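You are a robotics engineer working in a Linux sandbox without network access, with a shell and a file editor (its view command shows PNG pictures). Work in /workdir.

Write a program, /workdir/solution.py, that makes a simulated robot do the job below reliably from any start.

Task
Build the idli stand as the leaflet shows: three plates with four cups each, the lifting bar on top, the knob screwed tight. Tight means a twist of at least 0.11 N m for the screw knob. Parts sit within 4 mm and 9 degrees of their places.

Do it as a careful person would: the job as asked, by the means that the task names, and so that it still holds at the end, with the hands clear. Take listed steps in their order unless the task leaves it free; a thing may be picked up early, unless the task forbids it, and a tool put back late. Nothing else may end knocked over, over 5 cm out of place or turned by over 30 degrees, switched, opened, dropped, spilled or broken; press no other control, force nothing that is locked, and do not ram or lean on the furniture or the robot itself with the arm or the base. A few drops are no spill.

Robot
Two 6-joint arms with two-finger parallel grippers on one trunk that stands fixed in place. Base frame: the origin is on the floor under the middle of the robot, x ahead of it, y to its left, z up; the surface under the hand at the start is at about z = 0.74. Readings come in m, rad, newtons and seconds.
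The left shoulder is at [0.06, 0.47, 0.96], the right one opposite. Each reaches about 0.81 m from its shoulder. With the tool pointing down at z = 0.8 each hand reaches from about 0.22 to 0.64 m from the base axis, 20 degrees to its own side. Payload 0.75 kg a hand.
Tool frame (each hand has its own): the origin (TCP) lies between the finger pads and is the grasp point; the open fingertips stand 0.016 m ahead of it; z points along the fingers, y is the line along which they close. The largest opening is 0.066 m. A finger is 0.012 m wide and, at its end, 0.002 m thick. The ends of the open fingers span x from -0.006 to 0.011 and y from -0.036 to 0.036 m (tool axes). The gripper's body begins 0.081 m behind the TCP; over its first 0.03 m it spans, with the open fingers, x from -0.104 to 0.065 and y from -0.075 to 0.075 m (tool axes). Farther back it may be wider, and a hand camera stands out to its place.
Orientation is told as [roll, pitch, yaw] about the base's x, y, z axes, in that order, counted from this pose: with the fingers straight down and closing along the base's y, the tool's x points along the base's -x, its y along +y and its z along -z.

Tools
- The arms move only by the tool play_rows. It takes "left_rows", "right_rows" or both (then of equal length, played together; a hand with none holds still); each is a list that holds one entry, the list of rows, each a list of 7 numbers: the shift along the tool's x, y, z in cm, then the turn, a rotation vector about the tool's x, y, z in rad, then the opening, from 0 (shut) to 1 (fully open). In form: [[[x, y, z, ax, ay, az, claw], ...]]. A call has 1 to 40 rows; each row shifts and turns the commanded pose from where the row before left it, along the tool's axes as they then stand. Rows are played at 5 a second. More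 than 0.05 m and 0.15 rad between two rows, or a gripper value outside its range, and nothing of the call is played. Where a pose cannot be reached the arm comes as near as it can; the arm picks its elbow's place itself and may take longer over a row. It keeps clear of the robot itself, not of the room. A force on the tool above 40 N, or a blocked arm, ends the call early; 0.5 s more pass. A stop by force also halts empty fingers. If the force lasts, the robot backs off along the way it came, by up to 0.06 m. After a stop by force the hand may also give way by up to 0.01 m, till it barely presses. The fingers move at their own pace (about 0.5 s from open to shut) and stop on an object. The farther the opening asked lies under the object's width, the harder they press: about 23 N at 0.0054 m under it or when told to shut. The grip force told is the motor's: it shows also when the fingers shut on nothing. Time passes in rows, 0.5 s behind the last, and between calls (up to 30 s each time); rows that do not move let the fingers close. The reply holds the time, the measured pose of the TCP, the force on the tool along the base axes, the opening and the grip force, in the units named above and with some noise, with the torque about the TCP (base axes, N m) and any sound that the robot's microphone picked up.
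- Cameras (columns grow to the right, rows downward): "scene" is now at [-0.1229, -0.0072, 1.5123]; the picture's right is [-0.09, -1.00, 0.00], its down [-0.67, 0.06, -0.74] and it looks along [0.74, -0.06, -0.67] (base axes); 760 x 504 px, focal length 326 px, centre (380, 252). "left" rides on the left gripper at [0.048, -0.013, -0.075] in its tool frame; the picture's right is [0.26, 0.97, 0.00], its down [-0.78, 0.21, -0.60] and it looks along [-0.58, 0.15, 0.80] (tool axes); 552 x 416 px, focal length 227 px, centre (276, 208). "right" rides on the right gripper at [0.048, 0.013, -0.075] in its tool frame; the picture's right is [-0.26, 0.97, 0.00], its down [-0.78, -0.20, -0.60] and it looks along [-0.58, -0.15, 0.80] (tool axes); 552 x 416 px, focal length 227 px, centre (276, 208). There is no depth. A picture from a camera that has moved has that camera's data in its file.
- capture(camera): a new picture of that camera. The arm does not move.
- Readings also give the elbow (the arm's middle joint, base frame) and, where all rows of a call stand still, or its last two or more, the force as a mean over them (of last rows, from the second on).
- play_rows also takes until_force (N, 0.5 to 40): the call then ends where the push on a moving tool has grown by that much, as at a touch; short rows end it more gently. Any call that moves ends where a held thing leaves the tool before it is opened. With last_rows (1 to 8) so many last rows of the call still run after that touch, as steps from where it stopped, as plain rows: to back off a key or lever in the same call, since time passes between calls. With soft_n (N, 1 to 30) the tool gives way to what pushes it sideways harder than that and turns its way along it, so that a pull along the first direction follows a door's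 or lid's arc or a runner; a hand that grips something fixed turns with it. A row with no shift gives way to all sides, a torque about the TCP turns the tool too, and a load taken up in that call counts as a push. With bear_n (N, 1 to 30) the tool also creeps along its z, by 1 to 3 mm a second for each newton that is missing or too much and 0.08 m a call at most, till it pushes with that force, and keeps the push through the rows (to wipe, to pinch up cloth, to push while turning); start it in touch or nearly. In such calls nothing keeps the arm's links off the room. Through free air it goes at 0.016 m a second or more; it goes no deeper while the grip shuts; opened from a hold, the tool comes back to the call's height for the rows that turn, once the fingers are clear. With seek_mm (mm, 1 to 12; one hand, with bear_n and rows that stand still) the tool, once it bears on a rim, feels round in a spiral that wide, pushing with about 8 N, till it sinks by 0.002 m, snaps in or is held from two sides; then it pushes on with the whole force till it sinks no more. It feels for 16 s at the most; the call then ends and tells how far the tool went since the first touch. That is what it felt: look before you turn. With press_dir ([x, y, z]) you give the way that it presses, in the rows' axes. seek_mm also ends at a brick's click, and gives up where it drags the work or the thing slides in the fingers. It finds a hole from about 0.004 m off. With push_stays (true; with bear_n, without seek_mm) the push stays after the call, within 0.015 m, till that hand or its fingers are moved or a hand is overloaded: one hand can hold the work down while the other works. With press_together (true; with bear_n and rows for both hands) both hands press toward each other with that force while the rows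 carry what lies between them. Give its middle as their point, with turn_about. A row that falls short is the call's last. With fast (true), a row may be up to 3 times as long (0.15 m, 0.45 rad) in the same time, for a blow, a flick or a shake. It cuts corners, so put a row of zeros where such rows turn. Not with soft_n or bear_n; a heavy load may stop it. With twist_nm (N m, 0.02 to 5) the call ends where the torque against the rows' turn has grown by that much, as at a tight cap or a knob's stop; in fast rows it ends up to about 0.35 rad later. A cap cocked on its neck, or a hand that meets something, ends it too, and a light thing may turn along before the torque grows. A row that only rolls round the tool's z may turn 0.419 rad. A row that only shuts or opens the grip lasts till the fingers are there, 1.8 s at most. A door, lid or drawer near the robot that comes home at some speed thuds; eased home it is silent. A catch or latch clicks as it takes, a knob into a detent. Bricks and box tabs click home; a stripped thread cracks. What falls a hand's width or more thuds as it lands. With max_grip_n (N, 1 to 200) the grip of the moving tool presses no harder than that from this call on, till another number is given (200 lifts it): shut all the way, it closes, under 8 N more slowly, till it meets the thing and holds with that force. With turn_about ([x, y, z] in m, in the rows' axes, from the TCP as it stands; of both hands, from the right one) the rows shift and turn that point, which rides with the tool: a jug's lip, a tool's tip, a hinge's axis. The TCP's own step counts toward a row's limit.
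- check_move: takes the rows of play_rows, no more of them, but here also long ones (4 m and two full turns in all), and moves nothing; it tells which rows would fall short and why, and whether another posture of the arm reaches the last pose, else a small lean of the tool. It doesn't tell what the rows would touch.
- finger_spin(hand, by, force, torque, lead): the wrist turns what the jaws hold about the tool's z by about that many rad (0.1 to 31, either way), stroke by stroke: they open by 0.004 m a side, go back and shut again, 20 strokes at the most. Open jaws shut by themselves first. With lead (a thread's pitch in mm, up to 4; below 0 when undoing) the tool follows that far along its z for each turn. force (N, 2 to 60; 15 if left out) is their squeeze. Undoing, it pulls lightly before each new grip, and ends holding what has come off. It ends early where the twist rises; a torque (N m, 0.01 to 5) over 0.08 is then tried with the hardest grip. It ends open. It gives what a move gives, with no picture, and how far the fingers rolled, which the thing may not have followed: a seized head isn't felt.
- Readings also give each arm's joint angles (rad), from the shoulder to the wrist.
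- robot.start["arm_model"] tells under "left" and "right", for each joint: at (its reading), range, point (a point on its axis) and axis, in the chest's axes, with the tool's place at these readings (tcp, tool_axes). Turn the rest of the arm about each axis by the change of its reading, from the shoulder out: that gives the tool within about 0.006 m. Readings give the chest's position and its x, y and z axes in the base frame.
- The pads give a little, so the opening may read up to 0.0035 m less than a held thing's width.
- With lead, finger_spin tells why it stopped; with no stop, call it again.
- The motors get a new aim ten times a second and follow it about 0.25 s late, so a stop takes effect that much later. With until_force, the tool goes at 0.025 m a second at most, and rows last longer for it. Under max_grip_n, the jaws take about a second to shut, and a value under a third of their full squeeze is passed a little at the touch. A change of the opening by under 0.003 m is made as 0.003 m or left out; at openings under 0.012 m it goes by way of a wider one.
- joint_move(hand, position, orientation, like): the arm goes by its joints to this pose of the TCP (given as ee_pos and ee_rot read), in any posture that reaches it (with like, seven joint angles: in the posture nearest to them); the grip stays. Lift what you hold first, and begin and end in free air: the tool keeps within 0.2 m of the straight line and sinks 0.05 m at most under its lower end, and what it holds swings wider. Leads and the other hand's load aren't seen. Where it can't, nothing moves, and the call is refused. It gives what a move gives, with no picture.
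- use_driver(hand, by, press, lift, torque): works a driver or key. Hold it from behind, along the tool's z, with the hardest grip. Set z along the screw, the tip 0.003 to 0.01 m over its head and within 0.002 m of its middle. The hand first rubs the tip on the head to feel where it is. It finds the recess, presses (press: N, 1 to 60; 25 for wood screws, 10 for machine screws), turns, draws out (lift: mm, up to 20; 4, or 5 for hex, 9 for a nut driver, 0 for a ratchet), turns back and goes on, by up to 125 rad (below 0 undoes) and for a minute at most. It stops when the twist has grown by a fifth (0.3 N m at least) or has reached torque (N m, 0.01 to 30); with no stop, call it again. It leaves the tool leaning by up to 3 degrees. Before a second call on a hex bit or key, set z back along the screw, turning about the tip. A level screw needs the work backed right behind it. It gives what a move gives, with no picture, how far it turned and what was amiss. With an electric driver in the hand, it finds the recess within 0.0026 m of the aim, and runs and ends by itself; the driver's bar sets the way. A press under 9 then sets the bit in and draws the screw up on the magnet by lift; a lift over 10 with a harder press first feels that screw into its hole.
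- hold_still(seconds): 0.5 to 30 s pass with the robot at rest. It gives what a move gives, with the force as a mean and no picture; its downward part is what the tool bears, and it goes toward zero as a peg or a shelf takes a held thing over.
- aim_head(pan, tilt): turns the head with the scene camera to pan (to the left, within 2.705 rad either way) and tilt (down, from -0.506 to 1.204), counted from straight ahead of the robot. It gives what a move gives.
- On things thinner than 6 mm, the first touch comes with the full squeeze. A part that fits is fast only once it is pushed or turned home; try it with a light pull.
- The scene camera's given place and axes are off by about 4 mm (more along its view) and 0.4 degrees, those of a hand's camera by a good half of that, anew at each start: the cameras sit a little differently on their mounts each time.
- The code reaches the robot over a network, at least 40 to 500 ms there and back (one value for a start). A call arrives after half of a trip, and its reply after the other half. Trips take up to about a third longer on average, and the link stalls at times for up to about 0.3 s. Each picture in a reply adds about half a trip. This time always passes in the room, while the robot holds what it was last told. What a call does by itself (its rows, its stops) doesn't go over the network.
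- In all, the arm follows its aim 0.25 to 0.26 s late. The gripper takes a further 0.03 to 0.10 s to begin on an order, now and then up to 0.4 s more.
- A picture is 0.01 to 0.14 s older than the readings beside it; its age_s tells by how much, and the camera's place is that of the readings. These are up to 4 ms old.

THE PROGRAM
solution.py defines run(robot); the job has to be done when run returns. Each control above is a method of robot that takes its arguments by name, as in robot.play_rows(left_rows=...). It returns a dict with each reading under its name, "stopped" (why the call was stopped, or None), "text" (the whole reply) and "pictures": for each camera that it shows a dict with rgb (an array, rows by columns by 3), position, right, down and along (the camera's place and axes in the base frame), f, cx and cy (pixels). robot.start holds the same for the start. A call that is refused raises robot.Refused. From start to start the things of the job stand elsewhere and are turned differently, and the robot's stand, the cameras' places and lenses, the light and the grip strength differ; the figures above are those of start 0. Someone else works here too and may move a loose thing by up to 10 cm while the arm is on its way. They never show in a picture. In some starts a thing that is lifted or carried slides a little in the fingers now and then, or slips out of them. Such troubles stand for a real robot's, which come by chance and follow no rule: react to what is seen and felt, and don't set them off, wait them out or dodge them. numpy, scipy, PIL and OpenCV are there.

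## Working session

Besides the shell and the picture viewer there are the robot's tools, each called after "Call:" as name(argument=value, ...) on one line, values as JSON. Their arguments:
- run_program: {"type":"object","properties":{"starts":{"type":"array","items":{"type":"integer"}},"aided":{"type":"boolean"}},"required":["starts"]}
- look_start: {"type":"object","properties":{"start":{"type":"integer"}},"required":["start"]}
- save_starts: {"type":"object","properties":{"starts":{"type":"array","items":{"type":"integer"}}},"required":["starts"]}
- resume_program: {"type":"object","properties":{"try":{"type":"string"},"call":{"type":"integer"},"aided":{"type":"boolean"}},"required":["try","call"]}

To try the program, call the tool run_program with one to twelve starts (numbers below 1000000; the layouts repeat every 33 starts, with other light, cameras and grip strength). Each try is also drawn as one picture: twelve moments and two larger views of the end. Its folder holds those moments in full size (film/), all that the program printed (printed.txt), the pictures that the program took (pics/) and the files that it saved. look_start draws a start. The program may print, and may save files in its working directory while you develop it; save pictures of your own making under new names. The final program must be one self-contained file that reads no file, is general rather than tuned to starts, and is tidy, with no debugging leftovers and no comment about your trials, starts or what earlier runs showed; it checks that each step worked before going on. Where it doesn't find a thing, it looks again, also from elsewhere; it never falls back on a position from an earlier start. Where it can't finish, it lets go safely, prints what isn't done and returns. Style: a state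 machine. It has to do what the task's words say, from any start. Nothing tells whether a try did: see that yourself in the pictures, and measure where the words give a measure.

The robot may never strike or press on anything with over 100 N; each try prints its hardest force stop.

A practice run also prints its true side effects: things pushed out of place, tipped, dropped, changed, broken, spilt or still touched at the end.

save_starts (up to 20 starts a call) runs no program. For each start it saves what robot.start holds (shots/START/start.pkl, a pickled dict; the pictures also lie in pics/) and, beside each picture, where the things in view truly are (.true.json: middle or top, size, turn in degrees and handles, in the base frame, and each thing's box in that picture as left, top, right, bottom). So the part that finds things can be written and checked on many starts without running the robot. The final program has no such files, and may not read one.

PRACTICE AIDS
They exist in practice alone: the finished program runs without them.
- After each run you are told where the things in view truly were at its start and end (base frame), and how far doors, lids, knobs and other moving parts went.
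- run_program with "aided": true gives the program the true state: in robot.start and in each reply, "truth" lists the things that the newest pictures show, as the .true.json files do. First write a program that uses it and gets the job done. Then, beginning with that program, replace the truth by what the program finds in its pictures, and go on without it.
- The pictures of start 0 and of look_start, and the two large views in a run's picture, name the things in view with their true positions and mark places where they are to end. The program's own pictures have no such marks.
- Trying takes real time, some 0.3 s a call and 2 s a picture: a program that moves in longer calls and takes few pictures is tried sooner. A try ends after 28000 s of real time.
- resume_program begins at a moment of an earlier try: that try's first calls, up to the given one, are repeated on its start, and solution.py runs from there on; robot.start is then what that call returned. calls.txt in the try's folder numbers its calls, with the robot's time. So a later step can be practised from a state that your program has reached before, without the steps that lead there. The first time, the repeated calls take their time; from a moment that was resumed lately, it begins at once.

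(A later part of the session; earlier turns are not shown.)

Call:
run_program(starts=[23,24,28,29,30,18], aided=true)

```text
start 23: the program ran to its end; ended at 1850 s after 611 calls; force stops 0; side effects: idli knob on the floor; picture: runs/023_start23/film.png
truly, at the start (base frame, m): idli stand middle [0.485, -0.052, 0.841], turned 6.0 degrees; idli plate middle [0.623, 0.326, 0.774], turned -90.0 degrees; idli cup middle [0.411, -0.19, 0.765], turned -92.0 degrees; idli cup middle [0.409, -0.272, 0.765], turned -92.0 degrees; idli cup middle [0.407, -0.354, 0.765], turned -92.0 degrees; idli cup middle [0.489, -0.267, 0.765], turned -166.0 degrees; idli plate middle [0.623, 0.154, 0.774], turned -79.0 degrees; idli cup middle [0.392, -0.455, 0.756], turned 41.0 degrees; idli cup middle [0.533, -0.444, 0.756], turned 65.0 degrees; idli cup middle [0.571, -0.195, 0.765], turned -92.0 degrees; idli cup middle [0.569, -0.277, 0.765], turned -92.0 degrees; idli plate middle [0.451, 0.326, 0.774], turned -68.0 degrees; idli cup middle [0.513, -0.357, 0.765], turned 86.0 degrees; idli cup middle [0.67, -0.172, 0.765], turned -30.0 degrees; idli cup middle [0.681, -0.261, 0.765], turned 116.0 degrees; idli cup middle [0.674, -0.362, 0.765], turned 52.0 degrees
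truly, at the end (base frame, m): idli stand middle [0.393, -0.054, 0.841], turned 45.0 degrees; idli plate middle [0.623, 0.326, 0.774], turned -90.0 degrees; idli cup middle [0.411, -0.19, 0.765], turned -92.0 degrees; idli cup middle [0.409, -0.272, 0.765], turned -92.0 degrees; idli cup middle [0.459, -0.336, 0.765], turned -90.0 degrees; idli cup middle [0.489, -0.266, 0.765], turned -166.0 degrees; idli plate middle [0.623, 0.154, 0.774], turned -79.0 degrees; idli cup middle [0.392, -0.455, 0.756], turned 41.0 degrees; idli cup middle [0.533, -0.444, 0.756], turned 65.0 degrees; idli cup middle [0.571, -0.194, 0.765], turned -92.0 degrees; idli cup middle [0.585, -0.274, 0.765], turned -64.0 degrees; idli plate middle [0.451, 0.326, 0.774], turned -68.0 degrees; idli cup middle [0.541, 0.0, 0.756], turned 157.0 degrees; idli cup middle [0.67, -0.172, 0.765], turned -30.0 degrees; idli cup middle [0.681, -0.26, 0.765], turned 116.0 degrees; idli cup middle [0.674, -0.362, 0.765], turned 52.0 degrees
took knob after 60 calls
  drop from [0.39 0.15 0.81] -> []
fetch: the knob is not where it was
took knob after 17 calls
  drop from [0.42 0.15 0.82] -> []
fetch: the knob is not where it was
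fetch: the knob is not where it was
fetch: the knob is not where it was
fetch: the knob is not where it was
fetch: the knob is not where it was
fetch: the knob is not where it was
fetch: the fingers have closed to 0 mm on the knob
fetch: the knob is not where it was
fetch: the knob is not where it was
fetch: the knob is not where it was
fetch: the knob is not where it was
fetch: the knob is not where it was
fetch: the knob is not where it was
fetch: the fingers have closed to 0 mm on the knob
fetch: the fingers have closed to 0 mm on the knob
fetch: the fingers have closed to 0 mm on the knob
Not done: step 2 (plate), step 3 (cup), step 4 (plate), step 5 (cup), 
seated 0 tight False troubles 17 real 1795 cpu 497

start 24: the program crashed; ended at 483 s after 215 calls; force stops 0; side effects: idli plate1 is still touched; picture: runs/023_start24/film.png
truly, at the start (base frame, m): idli stand middle [0.39, -0.004, 0.841], turned -74.0 degrees; idli plate middle [0.523, 0.376, 0.774], turned -90.0 degrees; idli cup middle [0.329, -0.143, 0.765], turned 40.0 degrees; idli cup middle [0.314, -0.301, 0.765], turned 147.0 degrees; idli cup middle [0.48, -0.396, 0.756], turned 2.0 degrees; idli cup middle [0.309, -0.218, 0.765], turned 91.0 degrees; idli plate middle [0.523, 0.204, 0.774], turned -79.0 degrees; idli cup middle [0.397, -0.23, 0.765], turned -90.0 degrees; idli cup middle [0.313, -0.394, 0.756], turned 12.0 degrees; idli cup middle [0.477, -0.148, 0.765], turned -90.0 degrees; idli cup middle [0.401, -0.312, 0.765], turned -4.0 degrees; idli plate middle [0.32, 0.355, 0.774], turned -9.0 degrees; idli cup middle [0.4, -0.404, 0.756], turned 6.0 degrees; idli cup middle [0.604, -0.061, 0.756], turned -170.0 degrees; idli cup middle [0.619, -0.246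, 0.756], turned 167.0 degrees; idli cup middle [0.582, -0.343, 0.765], turned 113.0 degrees
truly, at the end (base frame, m): idli stand middle [0.336, -0.01, 0.841], turned -40.0 degrees; idli plate middle [0.523, 0.376, 0.774], turned -90.0 degrees; idli cup middle [0.329, -0.143, 0.765], turned 40.0 degrees; idli cup middle [0.314, -0.301, 0.765], turned 147.0 degrees; idli cup middle [0.48, -0.396, 0.756], turned 2.0 degrees; idli cup middle [0.309, -0.218, 0.765], turned 91.0 degrees; idli plate middle [0.526, 0.205, 0.84], turned -79.0 degrees; idli cup middle [0.397, -0.23, 0.765], turned -90.0 degrees; idli cup middle [0.313, -0.394, 0.756], turned 12.0 degrees; idli cup middle [0.477, -0.148, 0.765], turned -90.0 degrees; idli cup middle [0.401, -0.312, 0.765], turned -4.0 degrees; idli plate middle [0.32, 0.355, 0.774], turned -9.0 degrees; idli cup middle [0.4, -0.404, 0.756], turned 6.0 degrees; idli cup middle [0.604, -0.061, 0.756], turned -170.0 degrees; idli cup middle [0.619, -0.246, 0.756], turned 167.0 degrees; idli cup middle [0.582, -0.343, 0.765], turned 113.0 degrees
took knob after 61 calls
  drop from [0.32 0.18 0.79] -> []
took knob after 25 calls
  drop from [0.53 0.06 0.82] -> []
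took knob after 12 calls
  drop from [0.53 0.06 0.8 ] -> []
took bar after 12 calls
  drop from [0.35 0.18 0.8 ] -> []
took bar after 11 calls
  drop from [0.36 0.18 0.84] -> []
took bar after 11 calls
  drop from [0.36 0.18 0.83] -> []
took knob after 11 calls
  drop from [0.41 0.27 0.81] -> []
fetch: the knob has shifted
took knob after 15 calls
  drop from [0.42 0.15 0.82] -> []
took knob after 11 calls
  drop from [0.41 0.15 0.8 ] -> []
took plate after 11 calls
Traceback (most recent call last):
  File "/workdir/dev/harness.py", line 116, in run
    try: job.run()
         ~~~~~~~^^
  File "/workdir/tmp/v/core_12.py", line 1565, in run
    state = state()
  File "<string>", line 15, in carry
  File "numpy/random/_generator.pyx", line 677, in numpy.random._generator.Generator.integers
  File "numpy/random/_bounded_integers.pyx", line 1334, in numpy.random._bounded_integers._rand_int64
ValueError: high <= 0

start 28: the program ran to its end; ended at 702 s after 275 calls; force stops 0; side effects: none; picture: runs/023_start28/film.png
truly, at the start (base frame, m): idli stand middle [0.439, 0.03, 0.841], turned -88.0 degrees; idli plate middle [0.546, 0.46, 0.774], turned 77.0 degrees; idli cup middle [0.38, -0.155, 0.765], turned -2.0 degrees; idli cup middle [0.298, -0.405, 0.756], turned -60.0 degrees; idli cup middle [0.292, -0.33, 0.765], turned 0.0 degrees; idli cup middle [0.295, -0.222, 0.765], turned -110.0 degrees; idli plate middle [0.506, 0.21, 0.774], turned 7.0 degrees; idli cup middle [0.466, -0.41, 0.756], turned -50.0 degrees; idli cup middle [0.49, -0.153, 0.765], turned -40.0 degrees; idli cup middle [0.402, -0.232, 0.765], turned 139.0 degrees; idli cup middle [0.477, -0.23, 0.765], turned -90.0 degrees; idli plate middle [0.342, 0.415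, 0.774], turned 177.0 degrees; idli cup middle [0.477, -0.312, 0.765], turned -90.0 degrees; idli cup middle [0.589, -0.09, 0.761], turned -26.0 degrees; idli cup middle [0.557, -0.23, 0.765], turned -90.0 degrees; idli cup middle [0.583, -0.348, 0.765], turned 17.0 degrees
truly, at the end (base frame, m): idli stand middle [0.328, 0.004, 0.841], turned -121.0 degrees; idli plate middle [0.546, 0.46, 0.774], turned 77.0 degrees; idli cup middle [0.38, -0.155, 0.765], turned -2.0 degrees; idli cup middle [0.298, -0.405, 0.756], turned -60.0 degrees; idli cup middle [0.292, -0.33, 0.765], turned 0.0 degrees; idli cup middle [0.295, -0.222, 0.765], turned -110.0 degrees; idli plate middle [0.469, 0.241, 0.774], turned -1.0 degrees; idli cup middle [0.466, -0.41, 0.756], turned -50.0 degrees; idli cup middle [0.49, -0.153, 0.765], turned -40.0 degrees; idli cup middle [0.402, -0.232, 0.765], turned 139.0 degrees; idli cup middle [0.477, -0.23, 0.765], turned -90.0 degrees; idli plate middle [0.342, 0.415, 0.774], turned 177.0 degrees; idli cup middle [0.477, -0.312, 0.765], turned -90.0 degrees; idli cup middle [0.589, -0.09, 0.761], turned -26.0 degrees; idli cup middle [0.557, -0.23, 0.765], turned -90.0 degrees; idli cup middle [0.583, -0.348, 0.765], turned 17.0 degrees
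took knob after 92 calls
  drop from [0.52 0.33 0.82] -> []
took knob after 12 calls
  drop from [0.43 0.33 0.79] -> []
fetch: the left arm was stopped: stopped in row 8 (left hand): the hel
took knob after 23 calls
  drop from [0.46 0.36 0.82] -> []
took bar after 11 calls
  drop from [0.35 0.21 0.79] -> []
took bar after 11 calls
  drop from [0.35 0.24 0.82] -> []
took bar after 11 calls
  drop from [0.35 0.18 0.8 ] -> []
took knob after 11 calls
  drop from [0.49 0.33 0.79] -> []
fetch: the left arm was stopped: stopped in row 5 (left hand): the hel
took knob after 22 calls
  drop from [0.37 0.27 0.81] -> []
took knob after 11 calls
  drop from [0.56 0.33 0.82] -> []
took plate after 13 calls
  drop from [0.47 0.21 0.81] -> ([0.473, 0.21, 0.774], 0)
took plate after 11 calls
  drop from [0.47 0.24 0.8 ] -> ([0.469, 0.241, 0.774], 0)
END drill done
seated 0 tight False troubles 2 real 670 cpu 106

start 29: the program crashed; ended at 493 s after 210 calls; force stops 0; side effects: idli plate1 is still touched; picture: runs/023_start29/film.png
truly, at the start (base frame, m): idli stand middle [0.43, -0.016, 0.841], turned 178.0 degrees; idli plate middle [0.583, 0.453, 0.774], turned -7.0 degrees; idli cup middle [0.424, -0.408, 0.756], turned -135.0 degrees; idli cup middle [0.512, -0.405, 0.756], turned -148.0 degrees; idli cup middle [0.333, -0.402, 0.756], turned 16.0 degrees; idli cup middle [0.447, -0.148, 0.765], turned -90.0 degrees; idli plate middle [0.573, 0.204, 0.774], turned -79.0 degrees; idli cup middle [0.477, -0.221, 0.765], turned 170.0 degrees; idli cup middle [0.447, -0.312, 0.765], turned -90.0 degrees; idli cup middle [0.557, -0.172, 0.765], turned -27.0 degrees; idli cup middle [0.349, -0.209, 0.765], turned -11.0 degrees; idli plate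 middle [0.365, 0.433, 0.774], turned -91.0 degrees; idli cup middle [0.527, -0.312, 0.765], turned -90.0 degrees; idli cup middle [0.599, -0.059, 0.756], turned -105.0 degrees; idli cup middle [0.698, -0.22, 0.756], turned 165.0 degrees; idli cup middle [0.673, -0.334, 0.756], turned -41.0 degrees
truly, at the end (base frame, m): idli stand middle [0.355, -0.022, 0.841], turned 147.0 degrees; idli plate middle [0.583, 0.453, 0.774], turned -7.0 degrees; idli cup middle [0.424, -0.408, 0.756], turned -135.0 degrees; idli cup middle [0.512, -0.405, 0.756], turned -148.0 degrees; idli cup middle [0.333, -0.402, 0.756], turned 16.0 degrees; idli cup middle [0.447, -0.148, 0.765], turned -90.0 degrees; idli plate middle [0.574, 0.202, 0.842], turned -79.0 degrees; idli cup middle [0.477, -0.221, 0.765], turned 170.0 degrees; idli cup middle [0.447, -0.312, 0.765], turned -90.0 degrees; idli cup middle [0.557, -0.172, 0.765], turned -27.0 degrees; idli cup middle [0.349, -0.209, 0.765], turned -11.0 degrees; idli plate middle [0.365, 0.433, 0.774], turned -91.0 degrees; idli cup middle [0.527, -0.312, 0.765], turned -90.0 degrees; idli cup middle [0.599, -0.059, 0.756], turned -105.0 degrees; idli cup middle [0.698, -0.22, 0.756], turned 165.0 degrees; idli cup middle [0.673, -0.334, 0.756], turned -41.0 degrees
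took knob after 67 calls
  drop from [0.57 0.33 0.8 ] -> []
fetch: the knob is not where it was
took knob after 17 calls
  drop from [0.48 0.33 0.8 ] -> []
took knob after 11 calls
  drop from [0.45 0.33 0.82] -> []
took bar after 11 calls
  drop from [0.39 0.24 0.79] -> []
took bar after 11 calls
  drop from [0.39 0.21 0.79] -> []
took bar after 11 calls
  drop from [0.39 0.21 0.78] -> []
took knob after 11 calls
  drop from [0.45 0.3  0.84] -> []
took knob after 12 calls
  drop from [0.54 0.33 0.84] -> []
took knob after 12 calls
  drop from [0.45 0.3  0.79] -> []
took plate after 11 calls
Traceback (most recent call last):
  File "/workdir/dev/harness.py", line 116, in run
    try: job.run()
         ~~~~~~~^^
  File "/workdir/tmp/v/core_12.py", line 1565, in run
    state = state()
  File "<string>", line 15, in carry
  File "numpy/random/_generator.pyx", line 677, in numpy.random._generator.Generator.integers
  File "numpy/random/_bounded_integers.pyx", line 1334, in numpy.random._bounded_integers._rand_int64
ValueError: high <= 0

start 30: the program crashed; ended at 544 s after 229 calls; force stops 0; side effects: idli plate1 is still touched; picture: runs/023_start30/film.png
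truly, at the start (base frame, m): idli stand middle [0.401, 0.004, 0.841], turned 71.0 degrees; idli plate middle [0.568, 0.462, 0.773], turned -173.0 degrees; idli cup middle [0.367, -0.394, 0.756], turned 114.0 degrees; idli cup middle [0.317, -0.23, 0.765], turned -90.0 degrees; idli cup middle [0.317, -0.312, 0.765], turned -90.0 degrees; idli cup middle [0.345, -0.158, 0.765], turned -25.0 degrees; idli plate middle [0.523, 0.204, 0.774], turned -79.0 degrees; idli cup middle [0.457, -0.409, 0.756], turned -90.0 degrees; idli cup middle [0.397, -0.312, 0.765], turned -90.0 degrees; idli cup middle [0.428, -0.145, 0.765], turned 68.0 degrees; idli cup middle [0.503, -0.142, 0.765], turned -87.0 degrees; idli plate middle [0.351, 0.376, 0.774], turned -68.0 degrees; idli cup middle [0.479, -0.339, 0.765], turned -105.0 degrees; idli cup middle [0.566, -0.045, 0.756], turned 135.0 degrees; idli cup middle [0.622, -0.23, 0.756], turned 87.0 degrees; idli cup middle [0.584, -0.405, 0.756], turned -46.0 degrees
truly, at the end (base frame, m): idli stand middle [0.331, -0.002, 0.841], turned 60.0 degrees; idli plate middle [0.568, 0.462, 0.773], turned -173.0 degrees; idli cup middle [0.367, -0.394, 0.756], turned 114.0 degrees; idli cup middle [0.317, -0.23, 0.765], turned -90.0 degrees; idli cup middle [0.317, -0.312, 0.765], turned -90.0 degrees; idli cup middle [0.345, -0.158, 0.765], turned -25.0 degrees; idli plate middle [0.523, 0.202, 0.844], turned -74.0 degrees; idli cup middle [0.457, -0.409, 0.756], turned -90.0 degrees; idli cup middle [0.397, -0.312, 0.765], turned -90.0 degrees; idli cup middle [0.428, -0.145, 0.765], turned 68.0 degrees; idli cup middle [0.503, -0.142, 0.765], turned -87.0 degrees; idli plate middle [0.351, 0.376, 0.774], turned -68.0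 degrees; idli cup middle [0.479, -0.339, 0.765], turned -105.0 degrees; idli cup middle [0.566, -0.045, 0.756], turned 135.0 degrees; idli cup middle [0.622, -0.23, 0.756], turned 87.0 degrees; idli cup middle [0.584, -0.405, 0.756], turned -46.0 degrees
took knob after 68 calls
  drop from [0.49 0.33 0.8 ] -> []
took knob after 11 calls
  drop from [0.55 0.33 0.81] -> []
took knob after 17 calls
  drop from [0.49 0.33 0.83] -> []
took bar after 11 calls
  drop from [0.34 0.21 0.83] -> []
took bar after 13 calls
  drop from [0.35 0.21 0.84] -> []
took bar after 11 calls
  drop from [0.34 0.21 0.82] -> []
took knob after 13 calls
  drop from [0.55 0.33 0.8 ] -> []
took knob after 11 calls
  drop from [0.49 0.33 0.83] -> []
fetch: the knob is not where it was
took knob after 21 calls
  drop from [0.4  0.24 0.82] -> []
took plate after 17 calls
Traceback (most recent call last):
  File "/workdir/dev/harness.py", line 116, in run
    try: job.run()
         ~~~~~~~^^
  File "/workdir/tmp/v/core_12.py", line 1565, in run
    state = state()
  File "<string>", line 15, in carry
  File "numpy/random/_generator.pyx", line 677, in numpy.random._generator.Generator.integers
  File "numpy/random/_bounded_integers.pyx", line 1334, in numpy.random._bounded_integers._rand_int64
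ValueError: high <= 0

start 18: the program ran to its end; ended at 702 s after 289 calls; force stops 0; side effects: none; picture: runs/023_start18/film.png
truly, at the start (base frame, m): idli stand middle [0.501, 0.008, 0.841], turned -90.0 degrees; idli plate middle [0.678, 0.436, 0.774], turned -28.0 degrees; idli cup middle [0.417, -0.148, 0.765], turned -90.0 degrees; idli cup middle [0.409, -0.266, 0.765], turned -1.0 degrees; idli cup middle [0.373, -0.37, 0.76], turned -136.0 degrees; idli cup middle [0.515, -0.154, 0.765], turned 104.0 degrees; idli plate middle [0.623, 0.204, 0.774], turned -79.0 degrees; idli cup middle [0.481, -0.227, 0.765], turned 107.0 degrees; idli cup middle [0.497, -0.312, 0.765], turned -90.0 degrees; idli cup middle [0.564, -0.241, 0.765], turned 180.0 degrees; idli cup middle [0.497, -0.402, 0.756], turned -176.0 degrees; idli plate middle [0.417, 0.44, 0.774], turned -91.0 degrees; idli cup middle [0.605, -0.397, 0.756], turned 103.0 degrees; idli cup middle [0.69, -0.113, 0.765], turned -90.0 degrees; idli cup middle [0.642, -0.226, 0.765], turned 113.0 degrees; idli cup middle [0.68, -0.305, 0.765], turned -79.0 degrees
truly, at the end (base frame, m): idli stand middle [0.388, -0.024, 0.841], turned -125.0 degrees; idli plate middle [0.678, 0.436, 0.774], turned -28.0 degrees; idli cup middle [0.417, -0.148, 0.765], turned -90.0 degrees; idli cup middle [0.409, -0.266, 0.765], turned -1.0 degrees; idli cup middle [0.373, -0.37, 0.76], turned -136.0 degrees; idli cup middle [0.515, -0.154, 0.765], turned 104.0 degrees; idli plate middle [0.6, 0.246, 0.774], turned -90.0 degrees; idli cup middle [0.481, -0.227, 0.765], turned 107.0 degrees; idli cup middle [0.497, -0.312, 0.765], turned -90.0 degrees; idli cup middle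 [0.564, -0.241, 0.765], turned 180.0 degrees; idli cup middle [0.497, -0.402, 0.756], turned -176.0 degrees; idli plate middle [0.417, 0.44, 0.774], turned -91.0 degrees; idli cup middle [0.605, -0.397, 0.756], turned 103.0 degrees; idli cup middle [0.69, -0.113, 0.765], turned -90.0 degrees; idli cup middle [0.642, -0.226, 0.765], turned 113.0 degrees; idli cup middle [0.68, -0.305, 0.765], turned -79.0 degrees
took knob after 127 calls
  drop from [0.57 0.36 0.84] -> []
took knob after 11 calls
  drop from [0.54 0.36 0.79] -> []
took knob after 11 calls
  drop from [0.6  0.33 0.83] -> []
took bar after 11 calls
  drop from [0.45 0.24 0.8 ] -> []
took bar after 11 calls
  drop from [0.45 0.18 0.81] -> []
took bar after 11 calls
  drop from [0.45 0.21 0.81] -> []
took knob after 12 calls
  drop from [0.6  0.33 0.78] -> []
took knob after 11 calls
  drop from [0.51 0.33 0.81] -> []
took knob after 11 calls
  drop from [0.45 0.3  0.82] -> []
took plate after 14 calls
  drop from [0.6  0.24 0.84] -> ([0.6, 0.244, 0.774], 0)
took plate after 12 calls
  drop from [0.6  0.24 0.78] -> ([0.6, 0.246, 0.774], 0)
END drill done
seated 0 tight False troubles 0 real 647 cpu 82
```

```bash
cd /workdir; wc -l src/*.py; ls dev tmp | head -100
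```

```text
   187 src/a_base.py
   163 src/b_shapes.py
   207 src/c_vision.py
   178 src/d_estimate.py
   214 src/e_room.py
   329 src/f_arm.py
   244 src/g_plan.py
   553 src/h_job.py
  2075 total
dev:
__pycache__
ed.py
ex.py
fit0.py
harness.py
kin.py
lib.py
mont.py
moves.py
plot.py
rec.py
show.py
stub.py
trouble.sh
zoom.py

tmp:
__pycache__
a.png
allbar.py
b.png
bar.py
bar2.py
bench.py
body.py
bug.py
c.png
cal.py
close.pkl
close.py
close2.py
close3.py
cmp.py
core.py
cupdata.py
cupfit.py
cupq.py
cups.py
dark.py
det.py
dims.py
disc.py
drill.py
e.py
e1.py
e2.py
e3.py
e4.py
e5.py
err.pkl
fing.py
fs.py
g1.py
g2.py
h1.py
joint.py
kin0.py
kn.py
kn2.py
l.png
m0.png
m1.png
meas.py
nis.py
p1.py
p2.py
pit.py
pl.py
poses12.pkl
poses23.pkl
probe.py
probe2.py
prof.py
r.png
rv.py
servo.py
servo2.py
servoD.pkl
slidechk.py
sp.py
stat.py
stat2.py
t1.py
tipq.py
tri.py
tri2.py
v
x.txt
z.py
```

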